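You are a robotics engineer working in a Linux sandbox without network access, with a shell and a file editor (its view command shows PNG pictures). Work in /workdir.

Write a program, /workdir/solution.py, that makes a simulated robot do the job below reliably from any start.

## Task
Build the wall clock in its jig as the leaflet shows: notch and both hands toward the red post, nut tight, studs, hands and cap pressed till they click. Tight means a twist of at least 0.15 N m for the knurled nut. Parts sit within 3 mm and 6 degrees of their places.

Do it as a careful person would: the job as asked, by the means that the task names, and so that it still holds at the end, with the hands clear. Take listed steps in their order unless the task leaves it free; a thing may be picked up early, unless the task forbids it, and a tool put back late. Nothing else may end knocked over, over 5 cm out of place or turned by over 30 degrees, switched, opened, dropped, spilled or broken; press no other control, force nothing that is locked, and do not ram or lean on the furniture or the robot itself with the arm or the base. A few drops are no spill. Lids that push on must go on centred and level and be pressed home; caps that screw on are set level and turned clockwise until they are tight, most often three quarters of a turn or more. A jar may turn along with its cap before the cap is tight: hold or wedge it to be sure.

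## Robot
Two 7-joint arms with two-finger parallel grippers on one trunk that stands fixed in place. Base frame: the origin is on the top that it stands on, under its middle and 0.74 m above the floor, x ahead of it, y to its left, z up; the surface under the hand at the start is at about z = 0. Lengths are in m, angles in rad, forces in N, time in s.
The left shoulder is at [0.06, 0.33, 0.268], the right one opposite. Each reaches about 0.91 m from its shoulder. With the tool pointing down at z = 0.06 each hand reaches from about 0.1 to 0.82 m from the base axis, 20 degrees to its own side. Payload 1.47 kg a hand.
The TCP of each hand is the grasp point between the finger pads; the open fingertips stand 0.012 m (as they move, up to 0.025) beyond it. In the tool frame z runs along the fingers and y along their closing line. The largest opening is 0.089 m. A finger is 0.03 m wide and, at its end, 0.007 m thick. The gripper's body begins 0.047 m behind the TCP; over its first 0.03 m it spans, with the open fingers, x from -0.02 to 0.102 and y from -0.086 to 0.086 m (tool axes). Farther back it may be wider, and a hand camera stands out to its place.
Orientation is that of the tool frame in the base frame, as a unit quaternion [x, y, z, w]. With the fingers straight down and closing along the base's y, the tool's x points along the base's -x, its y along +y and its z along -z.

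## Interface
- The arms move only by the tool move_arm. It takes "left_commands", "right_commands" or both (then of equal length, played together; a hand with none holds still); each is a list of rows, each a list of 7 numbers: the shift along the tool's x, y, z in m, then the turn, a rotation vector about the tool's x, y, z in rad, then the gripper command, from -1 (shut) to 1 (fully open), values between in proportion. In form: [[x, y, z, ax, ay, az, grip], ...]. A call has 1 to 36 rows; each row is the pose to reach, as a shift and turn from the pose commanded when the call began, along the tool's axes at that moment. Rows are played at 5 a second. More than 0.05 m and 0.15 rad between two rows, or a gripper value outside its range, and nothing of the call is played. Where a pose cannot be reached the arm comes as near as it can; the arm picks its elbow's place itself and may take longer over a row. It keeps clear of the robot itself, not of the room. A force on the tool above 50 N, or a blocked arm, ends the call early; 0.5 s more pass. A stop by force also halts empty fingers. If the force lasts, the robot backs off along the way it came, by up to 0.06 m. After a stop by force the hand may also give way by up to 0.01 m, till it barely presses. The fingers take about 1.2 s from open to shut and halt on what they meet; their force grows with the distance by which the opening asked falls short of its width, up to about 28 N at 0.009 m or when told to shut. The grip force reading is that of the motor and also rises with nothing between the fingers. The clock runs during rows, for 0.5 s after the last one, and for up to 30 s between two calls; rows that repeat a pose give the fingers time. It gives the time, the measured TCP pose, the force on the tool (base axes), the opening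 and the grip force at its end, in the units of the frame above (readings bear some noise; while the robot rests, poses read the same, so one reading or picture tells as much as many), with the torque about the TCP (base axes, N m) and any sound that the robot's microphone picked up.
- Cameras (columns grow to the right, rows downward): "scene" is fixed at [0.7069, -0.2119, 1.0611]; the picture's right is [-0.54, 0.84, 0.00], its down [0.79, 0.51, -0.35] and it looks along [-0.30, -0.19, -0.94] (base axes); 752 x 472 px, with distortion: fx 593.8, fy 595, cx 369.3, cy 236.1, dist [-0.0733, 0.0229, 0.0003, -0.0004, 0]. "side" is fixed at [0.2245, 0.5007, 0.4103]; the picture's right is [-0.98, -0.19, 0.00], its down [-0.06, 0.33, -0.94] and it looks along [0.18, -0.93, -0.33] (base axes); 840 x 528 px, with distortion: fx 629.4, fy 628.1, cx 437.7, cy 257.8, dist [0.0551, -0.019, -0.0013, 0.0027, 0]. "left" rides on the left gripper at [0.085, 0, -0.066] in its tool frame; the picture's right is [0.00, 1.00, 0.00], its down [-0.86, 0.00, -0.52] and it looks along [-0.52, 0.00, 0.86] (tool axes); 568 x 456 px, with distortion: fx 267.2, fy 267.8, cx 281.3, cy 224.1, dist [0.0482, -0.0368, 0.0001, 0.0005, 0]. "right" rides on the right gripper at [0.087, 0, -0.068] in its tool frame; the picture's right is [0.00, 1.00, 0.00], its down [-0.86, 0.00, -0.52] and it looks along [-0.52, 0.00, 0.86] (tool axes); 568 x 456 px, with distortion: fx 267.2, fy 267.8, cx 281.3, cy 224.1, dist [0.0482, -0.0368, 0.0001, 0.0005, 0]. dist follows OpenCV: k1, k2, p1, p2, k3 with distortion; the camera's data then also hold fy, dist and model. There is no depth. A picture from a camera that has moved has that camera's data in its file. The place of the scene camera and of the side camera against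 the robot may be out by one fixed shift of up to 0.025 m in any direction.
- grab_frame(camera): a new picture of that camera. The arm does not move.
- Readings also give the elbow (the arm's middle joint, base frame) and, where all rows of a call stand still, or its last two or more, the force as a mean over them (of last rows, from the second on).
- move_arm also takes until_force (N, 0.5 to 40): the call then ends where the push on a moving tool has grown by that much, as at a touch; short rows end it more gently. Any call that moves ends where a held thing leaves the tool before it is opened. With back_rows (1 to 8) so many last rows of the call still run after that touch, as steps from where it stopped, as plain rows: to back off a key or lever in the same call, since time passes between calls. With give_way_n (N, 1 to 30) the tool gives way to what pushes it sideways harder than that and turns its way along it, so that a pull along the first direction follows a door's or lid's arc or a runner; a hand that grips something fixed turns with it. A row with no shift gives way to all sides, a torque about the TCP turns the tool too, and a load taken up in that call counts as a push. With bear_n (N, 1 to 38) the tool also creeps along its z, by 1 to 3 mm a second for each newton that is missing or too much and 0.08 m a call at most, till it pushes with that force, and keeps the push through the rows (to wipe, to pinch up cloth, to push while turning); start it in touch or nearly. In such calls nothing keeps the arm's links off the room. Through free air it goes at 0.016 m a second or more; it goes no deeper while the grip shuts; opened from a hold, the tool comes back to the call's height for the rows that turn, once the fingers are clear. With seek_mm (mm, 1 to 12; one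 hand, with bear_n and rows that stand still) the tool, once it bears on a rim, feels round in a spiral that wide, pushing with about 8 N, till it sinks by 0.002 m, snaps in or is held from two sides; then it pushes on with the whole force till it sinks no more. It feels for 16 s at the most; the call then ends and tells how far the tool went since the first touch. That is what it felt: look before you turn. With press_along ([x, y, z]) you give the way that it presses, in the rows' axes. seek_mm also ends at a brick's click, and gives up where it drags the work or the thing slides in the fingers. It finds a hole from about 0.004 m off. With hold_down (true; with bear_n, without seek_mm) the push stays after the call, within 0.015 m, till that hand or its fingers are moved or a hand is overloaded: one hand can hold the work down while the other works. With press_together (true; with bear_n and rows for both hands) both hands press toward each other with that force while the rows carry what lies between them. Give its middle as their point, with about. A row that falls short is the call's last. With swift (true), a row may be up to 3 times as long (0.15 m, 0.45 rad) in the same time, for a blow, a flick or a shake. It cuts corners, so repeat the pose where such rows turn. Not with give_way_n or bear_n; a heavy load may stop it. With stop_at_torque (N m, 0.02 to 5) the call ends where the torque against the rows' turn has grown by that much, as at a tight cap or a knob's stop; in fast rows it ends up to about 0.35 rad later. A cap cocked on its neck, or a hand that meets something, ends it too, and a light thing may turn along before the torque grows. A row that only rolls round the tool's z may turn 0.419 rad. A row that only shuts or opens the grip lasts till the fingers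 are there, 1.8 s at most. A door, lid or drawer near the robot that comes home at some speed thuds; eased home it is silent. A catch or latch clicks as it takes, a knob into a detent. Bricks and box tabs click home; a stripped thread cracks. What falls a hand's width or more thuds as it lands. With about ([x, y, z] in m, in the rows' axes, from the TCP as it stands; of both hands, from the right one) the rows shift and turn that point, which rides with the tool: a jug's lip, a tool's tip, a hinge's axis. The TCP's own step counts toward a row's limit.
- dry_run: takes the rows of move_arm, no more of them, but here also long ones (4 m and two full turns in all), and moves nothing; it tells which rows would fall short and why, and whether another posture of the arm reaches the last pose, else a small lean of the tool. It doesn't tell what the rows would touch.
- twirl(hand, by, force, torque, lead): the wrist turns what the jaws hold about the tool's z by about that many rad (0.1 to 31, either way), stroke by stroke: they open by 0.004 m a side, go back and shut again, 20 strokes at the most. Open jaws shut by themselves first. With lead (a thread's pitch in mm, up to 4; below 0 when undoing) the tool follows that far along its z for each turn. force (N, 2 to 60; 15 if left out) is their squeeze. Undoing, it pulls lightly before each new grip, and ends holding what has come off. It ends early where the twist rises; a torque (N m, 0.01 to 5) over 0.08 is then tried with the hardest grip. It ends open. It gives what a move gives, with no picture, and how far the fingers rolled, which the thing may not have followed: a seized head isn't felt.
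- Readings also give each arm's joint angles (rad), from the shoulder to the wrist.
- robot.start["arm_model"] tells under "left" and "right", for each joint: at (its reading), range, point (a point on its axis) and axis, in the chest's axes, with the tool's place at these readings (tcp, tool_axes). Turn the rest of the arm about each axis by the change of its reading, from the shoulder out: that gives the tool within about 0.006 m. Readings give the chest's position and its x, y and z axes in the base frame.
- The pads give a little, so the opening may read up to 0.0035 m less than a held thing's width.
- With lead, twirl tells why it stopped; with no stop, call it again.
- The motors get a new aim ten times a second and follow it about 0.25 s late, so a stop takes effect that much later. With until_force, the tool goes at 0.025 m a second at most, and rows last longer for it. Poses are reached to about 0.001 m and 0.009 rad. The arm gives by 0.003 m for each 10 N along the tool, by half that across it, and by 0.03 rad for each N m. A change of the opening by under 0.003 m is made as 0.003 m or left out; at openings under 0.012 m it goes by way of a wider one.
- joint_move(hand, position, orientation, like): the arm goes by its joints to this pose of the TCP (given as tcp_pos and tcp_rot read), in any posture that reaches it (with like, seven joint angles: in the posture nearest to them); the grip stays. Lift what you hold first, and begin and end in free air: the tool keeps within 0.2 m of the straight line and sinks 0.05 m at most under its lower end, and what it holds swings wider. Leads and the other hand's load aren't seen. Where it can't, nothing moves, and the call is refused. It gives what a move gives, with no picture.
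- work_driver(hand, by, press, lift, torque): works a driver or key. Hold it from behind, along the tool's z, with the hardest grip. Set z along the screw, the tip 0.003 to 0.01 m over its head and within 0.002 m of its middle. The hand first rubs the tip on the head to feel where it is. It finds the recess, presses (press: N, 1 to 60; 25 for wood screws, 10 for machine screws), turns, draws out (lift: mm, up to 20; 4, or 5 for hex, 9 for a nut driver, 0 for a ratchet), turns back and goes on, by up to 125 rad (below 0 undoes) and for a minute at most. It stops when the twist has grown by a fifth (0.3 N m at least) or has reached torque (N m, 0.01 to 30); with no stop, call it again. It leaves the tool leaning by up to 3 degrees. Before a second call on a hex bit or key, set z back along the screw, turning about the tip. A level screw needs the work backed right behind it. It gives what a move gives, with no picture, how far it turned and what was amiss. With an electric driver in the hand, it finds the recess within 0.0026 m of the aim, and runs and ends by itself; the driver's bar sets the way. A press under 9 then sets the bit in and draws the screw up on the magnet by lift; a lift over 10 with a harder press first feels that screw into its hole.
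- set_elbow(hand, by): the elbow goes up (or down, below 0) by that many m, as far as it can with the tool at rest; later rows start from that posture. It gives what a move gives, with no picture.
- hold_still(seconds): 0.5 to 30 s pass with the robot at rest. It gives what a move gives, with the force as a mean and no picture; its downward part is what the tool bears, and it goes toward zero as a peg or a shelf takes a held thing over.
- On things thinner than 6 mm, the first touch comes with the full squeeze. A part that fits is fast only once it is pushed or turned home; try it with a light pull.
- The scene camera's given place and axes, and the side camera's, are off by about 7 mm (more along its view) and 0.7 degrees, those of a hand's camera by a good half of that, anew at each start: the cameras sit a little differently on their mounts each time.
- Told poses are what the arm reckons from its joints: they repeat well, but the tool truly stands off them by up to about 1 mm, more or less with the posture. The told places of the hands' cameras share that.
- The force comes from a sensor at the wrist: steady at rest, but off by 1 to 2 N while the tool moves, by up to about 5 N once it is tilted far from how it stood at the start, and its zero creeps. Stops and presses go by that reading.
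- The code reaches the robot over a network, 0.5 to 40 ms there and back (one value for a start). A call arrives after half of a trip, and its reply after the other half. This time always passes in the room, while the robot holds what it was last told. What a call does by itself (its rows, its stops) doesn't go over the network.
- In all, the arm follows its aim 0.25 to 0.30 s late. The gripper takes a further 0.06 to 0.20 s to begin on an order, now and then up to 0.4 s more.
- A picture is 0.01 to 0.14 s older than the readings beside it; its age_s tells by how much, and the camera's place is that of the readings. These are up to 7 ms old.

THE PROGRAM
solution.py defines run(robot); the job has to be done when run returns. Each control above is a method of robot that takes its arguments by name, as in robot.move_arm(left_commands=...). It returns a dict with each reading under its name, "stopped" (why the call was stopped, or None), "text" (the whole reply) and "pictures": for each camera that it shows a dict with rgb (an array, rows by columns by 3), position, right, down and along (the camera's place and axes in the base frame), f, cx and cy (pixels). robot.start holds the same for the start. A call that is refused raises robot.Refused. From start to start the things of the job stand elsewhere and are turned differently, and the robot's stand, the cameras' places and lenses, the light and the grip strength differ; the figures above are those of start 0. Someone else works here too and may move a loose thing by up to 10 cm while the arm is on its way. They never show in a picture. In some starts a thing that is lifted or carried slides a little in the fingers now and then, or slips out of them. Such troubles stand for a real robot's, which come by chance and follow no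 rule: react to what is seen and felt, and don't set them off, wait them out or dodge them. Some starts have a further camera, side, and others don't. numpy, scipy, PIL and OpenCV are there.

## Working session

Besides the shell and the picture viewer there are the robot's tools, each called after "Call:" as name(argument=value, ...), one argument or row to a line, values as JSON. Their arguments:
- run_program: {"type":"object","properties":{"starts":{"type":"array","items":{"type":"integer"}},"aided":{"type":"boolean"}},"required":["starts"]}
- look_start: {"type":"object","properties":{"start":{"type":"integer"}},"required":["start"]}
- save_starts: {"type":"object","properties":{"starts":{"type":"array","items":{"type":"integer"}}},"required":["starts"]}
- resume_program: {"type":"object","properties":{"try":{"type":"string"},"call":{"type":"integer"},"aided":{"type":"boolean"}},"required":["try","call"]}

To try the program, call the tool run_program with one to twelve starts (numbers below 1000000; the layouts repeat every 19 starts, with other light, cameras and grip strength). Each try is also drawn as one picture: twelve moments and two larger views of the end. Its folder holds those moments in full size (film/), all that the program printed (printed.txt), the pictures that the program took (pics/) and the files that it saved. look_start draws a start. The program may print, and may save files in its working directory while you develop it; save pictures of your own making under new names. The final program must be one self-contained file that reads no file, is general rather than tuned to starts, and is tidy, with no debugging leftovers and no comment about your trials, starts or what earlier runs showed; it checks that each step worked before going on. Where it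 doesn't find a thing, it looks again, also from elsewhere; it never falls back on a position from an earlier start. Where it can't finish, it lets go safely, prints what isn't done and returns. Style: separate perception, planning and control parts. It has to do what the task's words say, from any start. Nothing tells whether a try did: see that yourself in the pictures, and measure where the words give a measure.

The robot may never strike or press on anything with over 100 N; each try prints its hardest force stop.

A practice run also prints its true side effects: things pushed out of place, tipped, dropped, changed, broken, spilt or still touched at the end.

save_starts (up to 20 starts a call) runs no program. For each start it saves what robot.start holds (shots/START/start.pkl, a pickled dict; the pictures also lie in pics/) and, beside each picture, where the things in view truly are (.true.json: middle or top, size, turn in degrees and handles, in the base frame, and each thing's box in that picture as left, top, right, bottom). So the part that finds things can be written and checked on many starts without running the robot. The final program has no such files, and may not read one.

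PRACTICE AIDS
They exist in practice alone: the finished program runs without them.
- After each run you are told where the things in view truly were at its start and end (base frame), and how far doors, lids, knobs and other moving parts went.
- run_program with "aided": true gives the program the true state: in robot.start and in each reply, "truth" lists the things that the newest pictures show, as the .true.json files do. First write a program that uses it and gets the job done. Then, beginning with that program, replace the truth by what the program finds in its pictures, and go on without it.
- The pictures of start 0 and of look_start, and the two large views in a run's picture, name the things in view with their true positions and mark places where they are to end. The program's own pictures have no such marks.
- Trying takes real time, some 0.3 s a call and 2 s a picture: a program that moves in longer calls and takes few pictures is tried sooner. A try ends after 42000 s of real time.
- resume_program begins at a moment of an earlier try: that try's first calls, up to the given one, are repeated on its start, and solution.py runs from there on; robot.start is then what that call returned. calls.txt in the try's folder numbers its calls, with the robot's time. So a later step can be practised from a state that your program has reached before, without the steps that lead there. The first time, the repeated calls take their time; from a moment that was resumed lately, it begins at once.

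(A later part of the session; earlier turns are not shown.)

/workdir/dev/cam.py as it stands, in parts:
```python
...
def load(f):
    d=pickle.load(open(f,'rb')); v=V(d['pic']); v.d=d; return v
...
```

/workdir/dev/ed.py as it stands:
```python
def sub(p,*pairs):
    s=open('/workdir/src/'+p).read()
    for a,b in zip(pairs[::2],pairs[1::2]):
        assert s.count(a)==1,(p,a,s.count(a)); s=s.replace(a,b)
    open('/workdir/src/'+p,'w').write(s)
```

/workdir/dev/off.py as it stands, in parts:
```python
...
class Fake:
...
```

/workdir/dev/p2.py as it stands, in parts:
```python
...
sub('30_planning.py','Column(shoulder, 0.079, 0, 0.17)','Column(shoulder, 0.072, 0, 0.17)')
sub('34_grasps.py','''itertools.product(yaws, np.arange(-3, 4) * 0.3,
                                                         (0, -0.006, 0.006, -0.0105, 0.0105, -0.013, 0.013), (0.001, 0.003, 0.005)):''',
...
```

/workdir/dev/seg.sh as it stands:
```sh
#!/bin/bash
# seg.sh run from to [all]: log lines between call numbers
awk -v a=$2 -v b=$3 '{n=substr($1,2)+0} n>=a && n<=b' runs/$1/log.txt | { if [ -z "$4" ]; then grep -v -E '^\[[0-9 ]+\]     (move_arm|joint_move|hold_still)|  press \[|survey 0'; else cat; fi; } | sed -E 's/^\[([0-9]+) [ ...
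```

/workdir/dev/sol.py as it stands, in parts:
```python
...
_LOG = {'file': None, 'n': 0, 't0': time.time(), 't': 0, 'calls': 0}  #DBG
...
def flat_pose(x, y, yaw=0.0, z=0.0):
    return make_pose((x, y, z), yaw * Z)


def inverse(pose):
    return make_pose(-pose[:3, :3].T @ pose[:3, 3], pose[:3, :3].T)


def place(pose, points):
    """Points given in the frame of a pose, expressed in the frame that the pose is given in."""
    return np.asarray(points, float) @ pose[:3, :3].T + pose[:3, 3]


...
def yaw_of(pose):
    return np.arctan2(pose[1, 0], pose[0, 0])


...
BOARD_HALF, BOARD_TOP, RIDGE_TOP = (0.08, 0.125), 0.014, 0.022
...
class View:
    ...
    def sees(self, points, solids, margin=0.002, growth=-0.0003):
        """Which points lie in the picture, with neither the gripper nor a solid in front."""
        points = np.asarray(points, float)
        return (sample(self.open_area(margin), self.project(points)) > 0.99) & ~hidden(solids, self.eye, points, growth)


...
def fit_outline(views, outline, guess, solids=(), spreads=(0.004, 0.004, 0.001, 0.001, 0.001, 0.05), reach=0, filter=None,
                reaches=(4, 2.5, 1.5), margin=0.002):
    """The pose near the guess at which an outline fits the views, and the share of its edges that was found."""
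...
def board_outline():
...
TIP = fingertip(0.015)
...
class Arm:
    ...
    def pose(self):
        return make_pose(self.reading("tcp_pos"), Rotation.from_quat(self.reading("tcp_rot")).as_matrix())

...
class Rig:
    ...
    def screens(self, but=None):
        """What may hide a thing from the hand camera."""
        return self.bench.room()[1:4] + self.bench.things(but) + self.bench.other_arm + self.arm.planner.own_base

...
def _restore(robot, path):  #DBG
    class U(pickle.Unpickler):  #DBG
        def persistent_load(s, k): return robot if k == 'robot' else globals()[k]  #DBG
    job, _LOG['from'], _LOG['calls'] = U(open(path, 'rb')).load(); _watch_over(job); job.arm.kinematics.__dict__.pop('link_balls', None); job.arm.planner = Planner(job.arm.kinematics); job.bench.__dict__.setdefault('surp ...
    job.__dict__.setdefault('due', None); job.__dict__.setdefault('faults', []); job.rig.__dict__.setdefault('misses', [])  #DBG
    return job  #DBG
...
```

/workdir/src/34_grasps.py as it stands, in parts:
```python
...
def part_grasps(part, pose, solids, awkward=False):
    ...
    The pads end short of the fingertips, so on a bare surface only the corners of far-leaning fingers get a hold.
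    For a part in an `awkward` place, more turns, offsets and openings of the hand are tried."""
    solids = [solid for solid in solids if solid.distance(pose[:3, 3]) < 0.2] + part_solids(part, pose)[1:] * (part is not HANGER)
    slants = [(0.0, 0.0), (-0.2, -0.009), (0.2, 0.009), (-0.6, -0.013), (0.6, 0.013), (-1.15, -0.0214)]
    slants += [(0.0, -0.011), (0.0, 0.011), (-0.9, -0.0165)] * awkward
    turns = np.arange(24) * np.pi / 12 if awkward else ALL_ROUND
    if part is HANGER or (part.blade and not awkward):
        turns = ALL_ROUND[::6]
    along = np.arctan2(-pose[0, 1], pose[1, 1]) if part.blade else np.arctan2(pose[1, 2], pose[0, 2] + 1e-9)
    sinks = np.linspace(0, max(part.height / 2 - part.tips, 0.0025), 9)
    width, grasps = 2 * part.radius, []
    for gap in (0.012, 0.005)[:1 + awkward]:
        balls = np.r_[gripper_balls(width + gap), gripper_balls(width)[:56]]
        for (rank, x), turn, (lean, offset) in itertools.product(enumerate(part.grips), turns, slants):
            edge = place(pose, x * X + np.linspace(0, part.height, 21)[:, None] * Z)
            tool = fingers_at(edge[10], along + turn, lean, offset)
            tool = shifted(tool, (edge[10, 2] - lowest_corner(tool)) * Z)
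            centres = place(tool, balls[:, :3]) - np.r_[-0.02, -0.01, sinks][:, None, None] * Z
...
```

```bash
cd /workdir && cat > dev/t73.py <<'E'
from off import *
import sys
for st in sys.argv[1:]:
    d='/workdir/runs/'+st; k=int(st.split('start')[1])%19
    job=sol._restore(Fake(k),d+'/state_07.pk'); b=job.bench; n0=sol._LOG['calls']; n1=sol._LOG and None
    print('==',st)
    out=[]
    for f in sorted(glob.glob(d+'/0*.pkl')):
        n=int(f.split('/')[-1][:4])
        if n<n0-30: continue
        s=pickle.load(open(f,'rb'))
        if s['tool'] is None: continue
        v=load(f,s['mount'])
        pts=place(b.board,[(x,y,BOARD_TOP) for x in (-.08,0,.08) for y in (-.125,0,.125)])
        if v.sees(pts,job.rig.screens(b.board)[:14]).mean()<.6: continue
        p,su=max((fit_outline([v],board_outline(),b.board@flat_pose(0,0,t),job.rig.screens(b.board),(.01,.01,1e-6,1e-6,1e-6,.1),8) for t in (-.1,-.05,0,.05,.1)),key=lambda x:x[1])
        e=inverse(b.board)@p
        if su>.65: out.append('%s(%d,%d,%.0f)'%(v.name.lstrip('0')[:8],*(e[:2,3]*1e3),np.degrees(yaw_of(e))))
    print(' '.join(out))
E
cd dev; python3 t73.py 043_start54 043_start39 043_start43 043_start53 039_start31 040_start26
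```

```text
== 043_start54
275_shaf(-5,0,-6) 362_aim(-7,0,-6) 423_insp(-6,0,-5) 426_insp(-6,0,-5) 595_insp(-5,-1,-6) 598_insp(-5,0,-5) 603_asid(-5,-1,-6) 617_held(-5,-1,-6) 662_asid(-5,-1,-6) 668_v(-5,-1,-6) 671_surv(-5,-1,-6) 674_surv(-4,-1,-6) 677_surv(-5,0,-6) 680_surv(-4,0,-6) 716_shaf(-5,0,-6) 762_shaf(-5,0,-6) 768_insp(-5,0,-6) 793_insp(-4,0,-5) 841_shaf(-5,0,-6)
== 043_start39
265_asid(0,0,-0) 291_shaf(5,0,6) 367_shaf(5,-1,6) 370_shaf(5,0,6) 373_dial(5,0,6) 376_dial(6,0,6) 461_pres(5,-1,6) 468_insp(6,1,6) 733_asid(5,0,6) 739_v(5,0,6) 742_surv(6,0,6) 747_surv(6,0,6) 750_surv(5,0,6) 753_surv(5,0,6) 796_shaf(6,-1,6) 848_shaf(5,0,6) 894_shaf(6,0,7)
== 043_start43
246_shaf(3,-1,3) 294_shaf(3,-1,3) 297_shaf(3,-1,3) 300_dial(3,-1,3) 396_insp(4,0,3) 588_pres(2,0,3) 652_pres(2,-2,3) 690_shaf(3,-1,3) 731_shaf(3,-1,3) 780_shaf(3,-1,3)
== 043_start53
300_dial(0,0,0) 328_shaf(3,0,3) 364_insp(3,0,3) 407_shaf(3,0,3) 410_shaf(2,0,3) 413_dial(2,0,3) 416_dial(2,0,3) 444_drop(3,0,3) 452_surv(3,0,3) 455_surv(3,0,3) 461_insp(3,0,3) 548_pres(1,-1,3) 555_insp(4,0,3) 745_surv(3,0,3) 748_surv(3,0,3) 754_insp(3,0,3) 757_insp(3,0,3) 760_insp(3,0,3) 862_shaf(3,0,3) 867_asid(2,0,3) 901_shaf(3,0,3) 912_asid(3,0,3) 946_shaf(2,1,3) 949_shaf(3,0,3)
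== 039_start31
283_shaf(3,-1,3) 340_shaf(3,-1,4) 343_dial(3,-1,3) 346_dial(3,0,3) 429_pres(2,-1,4) 711_shaf(3,-1,3) 723_v(3,0,3) 727_surv(3,0,3) 734_surv(3,0,4) 745_surv(3,0,3) 755_surv(3,0,3) 764_surv(3,0,3) 766_v(3,0,3) 771_surv(3,0,3) 776_surv(3,0,3) 780_surv(3,0,3) 834_shaf(3,-1,3) 877_insp(4,0,3) 879_v(4,0,3) 882_surv(4,0,3) 885_surv(3,1,3) 950_surv(3,0,3) 962_insp(4,0,3) 971_insp(4,1,4)
== 040_start26
210_held(0,-5,-0) 220_shaf(0,-3,0) 322_insp(0,1,0) 325_insp(0,2,-0) 349_aim(0,-1,0) 447_stat(0,-1,0) 630_stud(1,-1,0) 648_pres(1,-2,1) 711_pres(0,-2,0) 753_shaf(0,-2,0) 801_shaf(0,-2,0) 814_insp(2,0,0) 839_insp(1,1,0) 847_v(1,-3,0) 853_surv(1,-1,0) 856_surv(2,0,0) 952_shaf(1,-3,0)
```

```bash
cd /workdir && W=170 bash dev/seg.sh 043_start39 266 280 all; W=170 bash dev/seg.sh 043_start39 205 213 all;  W=170 bash dev/seg.sh 043_start41 272 280 all; cat > dev/t74.py <<'E'
from off import *
for d in sorted(glob.glob('/workdir/runs/039*')+glob.glob('/workdir/runs/04*')):
    k=int(d.split('start')[1])%19; out=d[14:]
    for st in (4,6):
        job=sol._restore(Fake(k),d+'/state_%02d.pk'%st); b=job.bench; n0=sol._LOG['calls']
        f=[f for f in sorted(glob.glob(d+'/0*hover.pkl')) if int(f.split('/')[-1][:4])>n0][0]
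        T=inverse(b.board)@pickle.load(open(f,'rb'))['tool']
        out+=' yaw %4d z %.1f'%(np.degrees(yaw_of(T)),1e3*(T[2,3]-.025-TIP))
    print(out)
E
cd dev; python3 t74.py
```

```text
266 move_arm {'until_force': 6} p [ 316.6 -260.6 69.3] F [ 0.6 0.5 -0.4] w 31.9 
267 hold_still {'seconds': 0.5} p [ 316.6 -260.3 69.4] F [ 0.6 0.7 -0.3] w 31.9 
268 part brass washer [-0.29 0.08 0.85] 1.611e-13 0.898 lean 0.0 cost 3.667e-08 0.022
269 move_arm p [ 317.3 -261.6 59.1] F [ 0.3 0.6 -0.4] w 31.9 
270 move_arm p [ 316.4 -260.6 59.3] F [ 0.2 0.2 -0.5] w 31.9 
271 move_arm p [ 316.6 -260.5 59.3] F [ 0.4 0.5 -0.2] w 31.9 
272 move_arm p [ 317.2 -260.4 59. ] F [ 0.2 0.7 -0.3] w 31.9 
273 move_arm p [ 316.6 -261.2 59.4] F [ 0.4 0.5 -0.4] w 31.9 
274 move_arm {'until_force': 4} p [ 316.7 -261.4 44.5] F [ 0.4 0.7 -0.1] w 31.9 
274 take: touched False short 0.42
275 move_arm p [ 317.1 -261.4 44.6] F [1.2 1.2 0. ] w 18.5 
276 hold_still {'seconds': 0.5} p [ 317.1 -261.4 44.7] F [1.4 1. 0.1] w 18.5 
276 held [-0.29 0.39 21.85] 18.5
277 move_arm p [ 316.5 -261. 79.6] F [ 0.6 0.3 -0.3] w 18.5 
278 move_arm p [ 316.7 -261.1 95.8] F [ 0.3 0.8 -0.4] w 18.5 
279 joint_move p [ 497.6 -391.9 148.9] F [ 0.1 0.6 -0.6] w 18.5 
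205 part rubber washer [-0.46 0.55 1.36] -1.838e-12 0.785 lean 0.0 cost 2.126e-08 0.048
206 scene [-8.41 5.01 26.18] 0.058 0.868 0.868
207 move_arm p [ 352.1 -299.9 60.2] F [ 0. 0.2 -0.1] w 32.8 
208 move_arm {'until_force': 4} p [ 352.1 -299.8 45.1] F [0. 0.2 0. ] w 32.8 
208 take: touched False short 0.02
209 move_arm p [ 352. -299.8 45.1] F [-0.1 0.3 0.1] w 20.5 
210 hold_still {'seconds': 0.5} p [ 352. -299.8 45.1] F [-0.1 0.3 0.1] w 20.9 
210 held [ 0.3 0.06 21.74] 20.9
211 move_arm p [ 351.9 -299.9 80.9] F [-0.1 0.3 -0.3] w 20.9 
212 move_arm p [ 352.2 -299.6 95.4] F [ 0. 0.3 -0.4] w 20.9 
213 joint_move p [ 498. -392.2 148.9] F [-0.1 0.2 -0.1] w 20.5 
272 part brass washer [-1.04 0.69 0.92] 1.310e-13 0.878 lean 0.0 cost 3.567e-08 0.023
273 move_arm p [309.3 281.5 59.7] F [ 0. -0.2 -0.1] w 32.0 
274 move_arm {'until_force': 4} p [310. 281.6 44.8] F [ 0. -0.3 -0.2] w 32.0 
274 take: touched False short 0.72
275 move_arm p [310. 281.6 44.7] F [-0.1 -0.1 -0.1] w 20.0 
276 hold_still {'seconds': 0.5} p [310. 281.6 44.7] F [-0.2 -0.1 -0.1] w 20.0 
276 held [-0.4 0.28 21.78] 20.0
277 move_arm p [309.4 281.7 79.3] F [-0.4 0.4 -0.6] w 20.0 
278 move_arm p [309.8 281.7 95.6] F [ 0.1 -0.2 -0.6] w 20.0 
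279 refused it found no way there; nothing moved [ 1.976 -0.876 -1.36 2.59 2.129 -1.089 -2.524] [ 0.868 -0.472 -0.679 2.476 1.065 -0.118 -2.539]
280 joint_move p [512.1 320.4 230.1] F [ 0.1 -0.2 -0.5] w 20.0 
039_start31 yaw  168 z 20.1 yaw -161 z 19.4
039_start4 yaw -175 z 20.5 yaw    4 z 19.2
040_start26 yaw    7 z 19.8 yaw    7 z 18.8
040_start29 yaw  177 z 20.3 yaw  177 z 18.8
040_start32 yaw    7 z 19.4 yaw    7 z 19.0
040_start33 yaw   -5 z 19.9 yaw  173 z 18.9
040_start37 yaw  177 z 19.9 yaw   -2 z 19.6
040_start45 yaw    3 z 20.0 yaw    3 z 19.4
043_start39 yaw  170 z 20.4 yaw   20 z 19.3
043_start40 yaw   -1 z 19.9 yaw   -1 z 18.6
043_start41 yaw    2 z 20.1 yaw    2 z 19.3
043_start43 yaw  167 z 20.2 yaw   17 z 19.1
043_start44 yaw    4 z 20.1 yaw    4 z 18.7
043_start53 yaw  167 z 19.9 yaw   17 z 19.1
043_start54 yaw    9 z 19.7 yaw  -20 z 18.7
043_start55 yaw    1 z 19.7 yaw -178 z 22.1
```

```bash
cd /workdir && cat > dev/p26.py <<'E'
from ed import sub
sub('34_grasps.py',
'''    along = np.arctan2(-pose[0, 1], pose[1, 1]) if part.blade else np.arctan2(pose[1, 2], pose[0, 2] + 1e-9)
''','''    tilted_washer = not part.blade and abs(pose[2, 2]) < 0.9999
    along = np.arctan2(pose[1, 2], pose[0, 2]) if tilted_washer else np.arctan2(-pose[0, 1], pose[1, 1])
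''')
E
cd dev && python3 p26.py; cd ..; cat src/20_perception.py
```

```text
# ======================================================================================================================
# Perception
# ======================================================================================================================

class View:
    """A picture and the camera that took it. `mount` corrects the camera's told place; `tool` is the hand it rides on."""

    def __init__(self, picture, mount=np.eye(4), tool=None, opening=FULL_OPENING):
        self.image = np.asarray(picture["rgb"], np.float32)
        self.size = np.array(self.image.shape[1::-1])
        axes = np.array([picture["right"], picture["down"], picture["along"]], float).T
        self.told = make_pose(picture["position"], Rotation.from_matrix(axes).as_matrix())
        self.pose = self.told @ mount
        self.focal = np.array([picture["f"], picture.get("fy", picture["f"])], float)
        self.centre = np.array([picture["cx"], picture["cy"]], float)
        self.distortion = np.array(picture.get("dist", np.zeros(5)), float)
        self.tool, self.opening = tool, opening

    @property
    def eye(self):
        return self.pose[:3, 3]

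    def moved_to(self, tool):
        """The same hand camera with the tool elsewhere, to tell beforehand what it would see."""
        view = copy.copy(self)
        view.tool, view.pose = tool, tool @ inverse(self.tool) @ self.pose
        return view

    def remounted(self, mount):
        view = copy.copy(self)
        view.pose = self.told @ mount
        return view

    def project(self, points, pose=None):
        """Pixels of points in the base frame; those behind or far beside the camera land outside the picture."""
        pose = self.pose if pose is None else pose
        local = (np.asarray(points, float) - pose[:3, 3]) @ pose[:3, :3]
        depth = np.maximum(local[..., 2], np.hypot(local[..., 0], local[..., 1]) / 1.7 + 1e-9)
        x, y = local[..., 0] / depth, local[..., 1] / depth
        k1, k2, p1, p2, k3 = self.distortion
        square = x * x + y * y
        capped = np.minimum(square, 1.9)
        radial = 1 + capped * (k1 + capped * (k2 + capped * k3))
        return np.stack([x * radial + 2 * p1 * x * y + p2 * (square + 2 * x * x),
                         y * radial + 2 * p2 * x * y + p1 * (square + 2 * y * y)], -1) * self.focal + self.centre

    def rays(self, pixels):
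        pixels = np.asarray(pixels, float)
        flat = cv2.undistortPoints(((pixels - self.centre) / self.focal).reshape(-1, 1, 2), np.eye(3), self.distortion)
        return unit(np.c_[flat.reshape(-1, 2), np.ones(len(flat))] @ self.pose[:3, :3].T).reshape(*pixels.shape[:-1], 3)

    def on_level(self, pixels, height):
        rays = self.rays(pixels)
        return self.eye + rays * ((height - self.eye[2]) / np.minimum(rays[..., 2], -1e-6))[..., None]

    def scale(self, point):
        """Pixels per metre at a point."""
        return self.focal[0] / max((point - self.eye) @ self.pose[:3, 2], 0.02)

    @cached_property
    def cues(self):
        return colour_cues(self)

    def on_grid(self, cue, points, cell):
        """A colour cue at the points of a grid, averaged over cells of this size."""
        blur = 0.3 * cell * self.focal[0] / max(self.eye[2] * 1.2, 0.1)
        return sample(cv2.GaussianBlur(self.cues[cue], (0, 0), blur), self.project(points))

    def open_area(self, margin=0.002):
        """1 where the gripper does not stand in the picture, else 0."""
        area = np.ones(self.image.shape[:2], np.float32)
        if self.tool is not None:
            balls = gripper_balls(self.opening)
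            balls = balls[(balls[:, 2] > -0.08) & (balls[:, 0] < 0.03)]
            centres = place(self.tool, balls[:, :3])
            for centre, pixel, radius in zip(centres, self.project(centres), balls[:, 3]):
                cv2.circle(area, tuple(np.round(pixel).astype(int).tolist()),
                           int(1.1 * (radius + margin) * self.scale(centre)), 0, -1)
        return area

    def sees(self, points, solids, margin=0.002, growth=-0.0003):
        """Which points lie in the picture, with neither the gripper nor a solid in front."""
        points = np.asarray(points, float)
        return (sample(self.open_area(margin), self.project(points)) > 0.99) & ~hidden(solids, self.eye, points, growth)


def sample(image, pixels):
    """Interpolated values of an image at pixels of any shape; 0 outside."""
    flat = np.asarray(pixels, np.float32).reshape(-1, 2)
    padded = np.pad(flat, ((0, -len(flat) % 512), (0, 0))).reshape(-1, 512, 2) if len(flat) else np.zeros((1, 1, 2), "f")
    values = cv2.remap(image, padded, None, cv2.INTER_LINEAR, borderMode=cv2.BORDER_CONSTANT)
    return values.reshape(-1, *image.shape[2:])[:len(flat)].reshape(*np.shape(pixels)[:-1], *image.shape[2:])


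# ----------------------------------------------------------------------------------------------------------------------
# Fitting the edges of a known shape to pictures
# ----------------------------------------------------------------------------------------------------------------------

class Outline:
    """The edges of a shape, in the shape's own frame."""

    def __init__(self, spacing):
        self.spacing = spacing
        self.fixed, self.columns = [], []

    def line(self, start, end):
        start, end = np.array(start, float), np.array(end, float)
        count = max(2, int(np.linalg.norm(end - start) / self.spacing))
        shares = (np.arange(count)[:, None] + 0.5) / count
        self.fixed.append((start + shares * (end - start), np.tile(unit(end - start), (count, 1))))
        return self

    def polygon(self, corners, z):
        for start, end in zip(corners, [*corners[1:], corners[0]]):
            self.line((*start, z), (*end, z))
        return self

    def rectangle(self, low, high, z):
        return self.polygon([(low[0], low[1]), (high[0], low[1]), (high[0], high[1]), (low[0], high[1])], z)

    def circle(self, centre, radius, z, start=0.0, end=2 * np.pi):
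        count = max(int(radius * (end - start) / self.spacing), int(2.6 * (end - start)), 2)
        angles = start + (np.arange(count) + 0.5) / count * (end - start)
        cos, sin = np.cos(angles), np.sin(angles)
        self.fixed.append((np.c_[centre[0] + radius * cos, centre[1] + radius * sin, 0 * cos + z], np.c_[-sin, cos, 0 * cos]))
        return self

    def column(self, centre, radius, low, high):
        """The two sides of an upright cylinder, which depend on where it is seen from."""
        self.columns.append((np.array([*centre, 0.0]), radius, low, high))
        return self

    def seen_from(self, eye):
        """Points on the edges and their directions; every edge runs counter-clockwise round what it bounds."""
        parts = list(self.fixed)
        for centre, radius, low, high in self.columns:
            away = (eye - centre)[:2]
            if np.linalg.norm(away) > 2 * radius:
                count = max(3, int(2 * (high - low) / self.spacing))
                heights = low + (np.arange(count)[:, None] + 0.5) / count * (high - low)
                for side in (-1, 1):
                    yaw = np.arctan2(away[1], away[0]) + side * np.arccos(radius / np.linalg.norm(away))
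                    parts.append((centre + radius * heading(yaw) + heights * Z, np.tile(side * Z, (count, 1))))
        self.ids = np.concatenate([np.full(len(p[0]), i) for i, p in enumerate(parts)])  #DBG
        return np.concatenate([part[0] for part in parts]), np.concatenate([part[1] for part in parts])


class Edges:
    """The visible edge points of an outline in one view, and where the picture shows them."""

    def __init__(self, view, outline, pose, solids, image=None, margin=0.002):
        points, directions = outline.seen_from(place(inverse(pose), view.eye))
        seen = view.sees(place(pose, points), solids, margin)
        self.view, self.points, self.directions = view, points[seen], directions[seen]
        self.image = view.image if image is None else image
        self.found = self.normals = self.weights = None
        self.ids = outline.ids[seen]  #DBG

    def contrast(self, pixels, normals):
        """The step in colour across edges with these normals."""
        along = normals[..., ::-1] * (1, -1)
        step = sum(sample(self.image, pixels + 0.75 * normals + slide * along)
                   - sample(self.image, pixels - 0.75 * normals + slide * along) for slide in (-1.0, 0.0, 1.0)) / 3
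        inside = np.all((pixels > 2) & (pixels < self.view.size - 3), -1)
        return (np.maximum(step, 0) if self.image.ndim == 2 else np.linalg.norm(step, axis=-1)) * inside

    def projected(self, pose, camera=None):
        pixels = self.view.project(place(pose, self.points), camera)
        along = self.view.project(place(pose, self.points + 1e-4 * self.directions), camera) - pixels + 1e-9
        return pixels, unit(along[:, ::-1] * (1, -1))

    def best_shift(self, pose, reach):
        """The shift in the picture, of at most `reach` pixels, at which the edges match best, and that match."""
        pixels, normals = self.projected(pose)
        steps = np.arange(-reach, reach + 0.1, 1.0 if reach < 12 else 1.5)
        shifts = np.stack(np.meshgrid(steps, steps), -1).reshape(-1, 1, 2)
        every = slice(None, None, len(pixels) // 200 + 1)
        match = np.minimum(self.contrast(pixels[every] + shifts, normals[every]), 14).mean(1)
        return shifts[np.argmax(match), 0], match.max()

    def search(self, pose, reach, camera=None, shift=0.0):
        """Looks across each edge point, `reach` pixels either way, for the nearest clear edge."""
        pixels, self.normals = self.projected(pose, camera)
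        pixels = pixels + shift
        offsets = np.arange(-reach - 0.5, reach + 0.6, 0.5)
        strength = self.contrast(pixels[:, None] + offsets[:, None] * self.normals[:, None], self.normals[:, None])
        left, middle, right = strength[:, :-2], strength[:, 1:-1], strength[:, 2:]
        merit = np.sqrt(middle) * ((middle >= left) & (middle > right)) * np.exp(-0.5 * (offsets[1:-1] / reach) ** 2)
        rows, best = np.arange(len(pixels)), np.argmax(merit, 1)
        left, middle, right = left[rows, best], middle[rows, best], right[rows, best]
        fine = np.clip((right - left) / np.maximum(2 * middle - left - right, 1e-6) / 2, -0.5, 0.5)
        self.found = pixels + (offsets[1:-1][best] + 0.5 * fine)[:, None] * self.normals
        self.weights = np.clip((middle - 3) / 14, 0, 1) * (merit[rows, best] > 0)

    def errors(self, pose, camera=None):
        return ((self.view.project(place(pose, self.points), camera) - self.found) * self.normals).sum(1)

    def support(self, pose, camera=None, within=0.8):
        """The share of the edge points that the picture bears out."""
        return float(np.mean((np.abs(self.errors(pose, camera)) < within) & (self.weights > 0.2))) if len(self.points) else 0.0


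def refine(edge_sets, model, spreads, reaches=(4, 2.5, 1.5), shifts=None):
    """Finds the parameters for which `model` (parameters, index of the view -> pose, camera pose) fits the edges.

    `spreads` tells how far each parameter is likely to be from 0."""
    spreads = np.array(spreads, float)
    values = np.zeros(len(spreads))
    for stage, reach in enumerate(reaches):
        for index, edges in enumerate(edge_sets):
            pose, camera = model(values * spreads, index)
            edges.search(pose, reach, camera, shifts[index] if shifts and not stage else 0.0)
        weights = np.concatenate([edges.weights for edges in edge_sets])

        def errors(trial):
            return np.concatenate([edges.errors(*model(trial * spreads, index)) for index, edges in enumerate(edge_sets)])

        for iteration in range(5):
            error = errors(values)
            if iteration in (0, 2):
                slope = np.stack([errors(values + 1e-3 * step) - error for step in np.eye(len(values))], 1) / 1e-3
            tolerance = 0.3 * reach if stage or iteration or not shifts else 1e3
            trust = 2.0 * weights / (1 + (error / tolerance) ** 2)
            values -= np.linalg.solve(slope.T @ (slope * trust[:, None]) + np.eye(len(values)), slope.T @ (trust * error) + values)
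    return values * spreads


def fit_outline(views, outline, guess, solids=(), spreads=(0.004, 0.004, 0.001, 0.001, 0.001, 0.05), reach=0, filter=None,
                reaches=(4, 2.5, 1.5), margin=0.002):
    """The pose near the guess at which an outline fits the views, and the share of its edges that was found."""
    edge_sets = [Edges(view, outline, guess, solids, filter and filter(view), margin) for view in views]
    edge_sets = [edges for edges in edge_sets if len(edges.points) >= 8]
    if not edge_sets:
        return guess, 0.0
    shifts = [edges.best_shift(guess, reach)[0] for edges in edge_sets] if reach else None
    change = refine(edge_sets, lambda p, index: (guess @ make_pose(p[:3], p[3:]), None), spreads, reaches, shifts)
    pose = guess @ make_pose(change[:3], change[3:])
    _LOG['edges'] = (edge_sets, pose)  #DBG
    return pose, float(np.average([edges.support(pose) for edges in edge_sets], weights=[len(e.points) for e in edge_sets]))


def jig_outline():
    outline = Outline(0.004).rectangle(PLATE_LOW, PLATE_HIGH, PLATE_HIGH[2])
    for half in (HOUSING_HALF, POCKET_HALF):
        outline.rectangle((-half, -half), (half, half), HOUSING_TOP)
    for post in POSTS:
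        outline.circle(post, POST_RADIUS, POST_TOP).column(post, POST_RADIUS, 0.02, POST_TOP - 0.002)
    return outline.column(RED_POST, RED_POST_RADIUS, 0.015, RED_POST_TOP - 0.002)


def board_outline():
    outline = Outline(0.004).rectangle(np.negative(BOARD_HALF), BOARD_HALF, BOARD_TOP)
    for hole in BOARD_HOLES:
        outline.circle(hole, 0.0028, BOARD_TOP)
    for (x, y), half in RIDGES:
        for side, end in itertools.product((-1, 1), repeat=2):
            outline.line((x + end * 0.011, y + side * half, RIDGE_TOP), (x + end * 0.018, y + side * half, RIDGE_TOP))
    return outline


def disc_outline():
    return Outline(0.004).circle((0, 0), FACE_RADIUS, 0)


def face_outline():
    """The edges of the clock face; its frame lies in its top, with x toward the notch."""
    outline = Outline(0.004).circle((0, 0), FACE_RADIUS, 0, 0.07, 2 * np.pi - 0.07)
    outline.spacing = 0.0015
    for hole in STUD_HOLES:
        outline.circle(hole, 0.0056, 0).circle(hole, 0.0031, 0)
    corners = [(FACE_RADIUS, NOTCH_HALF_WIDTH, 0), (NOTCH_ROOT, NOTCH_HALF_WIDTH, 0),
               (NOTCH_ROOT, -NOTCH_HALF_WIDTH, 0), (FACE_RADIUS, -NOTCH_HALF_WIDTH, 0)]
    for start, end in zip(corners, corners[1:]):
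        outline.line(start, end)
    return outline


def part_outline(part, overturned=False):
    outline, top = Outline(0.0012), 0.0 if overturned else part.height
    if part is not CAP:
        outline.circle((0, 0), part.hole, top)
    if part is not HANGER:
        outline.circle((0, 0), part.radius, top)
    for (start, end), side in itertools.product(zip(part.blade, part.blade[1:]), (-1, 1)):
        start, end = (np.array([x, side * y, min(top, 0.0018)]) for x, y in (start, end))
        if part is HANGER:
            if start[1] == end[1]:
                outline.line(start, end)
        elif start[0] > 0:
            outline.line(start + max(0.009 - start[0], 0) * unit(end - start), end)
    if part is HANGER:
        outline.circle((0.042, 0), 0.0033, part.height)
        for x in (part.blade[0][0], part.blade[-1][0]):
            outline.line((x, -0.004, part.height), (x, 0.004, part.height))
    return outline


def locate_shaft(views, guess, stack, solids):
    """The shaft's foot, from the steps that stand out above the parts stacked on it, and the share of edges found."""
    outline, steps, low = Outline(0.0008), [], stack
    for radius, top in SHAFT_STEPS:
        if top > low + 0.002:
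            outline.column((0, 0), radius, max(low, top - 0.012) + 0.0007, top - 0.0007).circle((0, 0), radius, top)
            steps.append(Column(guess[:2, 3], radius, low, top))
            low = top
    return fit_outline(views, outline, guess, [*solids, *steps], (0.0015, 0.0015, 0.0007, 1e-6, 1e-6, 1e-6), 4, reaches=(2.5, 1.5, 1.5))


def best_turn(views, outline, pose, turns, reach, solids=lambda pose: ()):
    """The pose, turned about its z by one of the angles, at which an outline matches best within `reach` pixels."""
    def match(trial):
        edge_sets = [Edges(view, outline, trial, solids(trial), margin=0.008) for view in views]
        return sum(edges.best_shift(trial, reach)[1] for edges in edge_sets if len(edges.points) >= 8)

    return max((pose @ flat_pose(0, 0, turn) for turn in turns), key=match)


def calibrate(views, jig, reaches=(27, 9, 0)):
    """The hand camera's correction and the jig's pose, from views of the jig with the wrist turned in various ways."""
    mount = inverse(views[0].told) @ views[0].pose
    for reach in reaches:
        edge_sets = [Edges(view, jig_outline(), jig, jig_solids(jig), margin=0.008 if reach else 0.003) for view in views]
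        edge_sets = [edges for edges in edge_sets if len(edges.points) >= 60]
        if len(edge_sets) < 3:
            return mount, jig, 0.0
        shifts = [edges.best_shift(jig, reach)[0] for edges in edge_sets] if reach else None

        def model(p, index):
            camera = edge_sets[index].view.told @ mount @ make_pose(p[:3], p[3:6])
            return jig @ flat_pose(*p[6:9]), shifted(camera, p[9 + 3 * index:12 + 3 * index])

        spreads = [0.006] * 3 + [0.008] * 3 + [0.01, 0.01, 0.05] + [0.0002] * 3 * len(edge_sets)
        change = refine(edge_sets, model, spreads, (6, 4, 3) if reach else (3, 2, 1.5), shifts)
        support = np.mean([edges.support(*model(change, index)) for index, edges in enumerate(edge_sets)])
        _LOG['calib'] = (edge_sets, [model(change, i) for i in range(len(edge_sets))], change)  #DBG
        mount, jig = mount @ make_pose(change[:3], change[3:6]), jig @ flat_pose(*change[6:9])
        for view in views:
            view.pose = view.told @ mount
    return mount, jig, support
```

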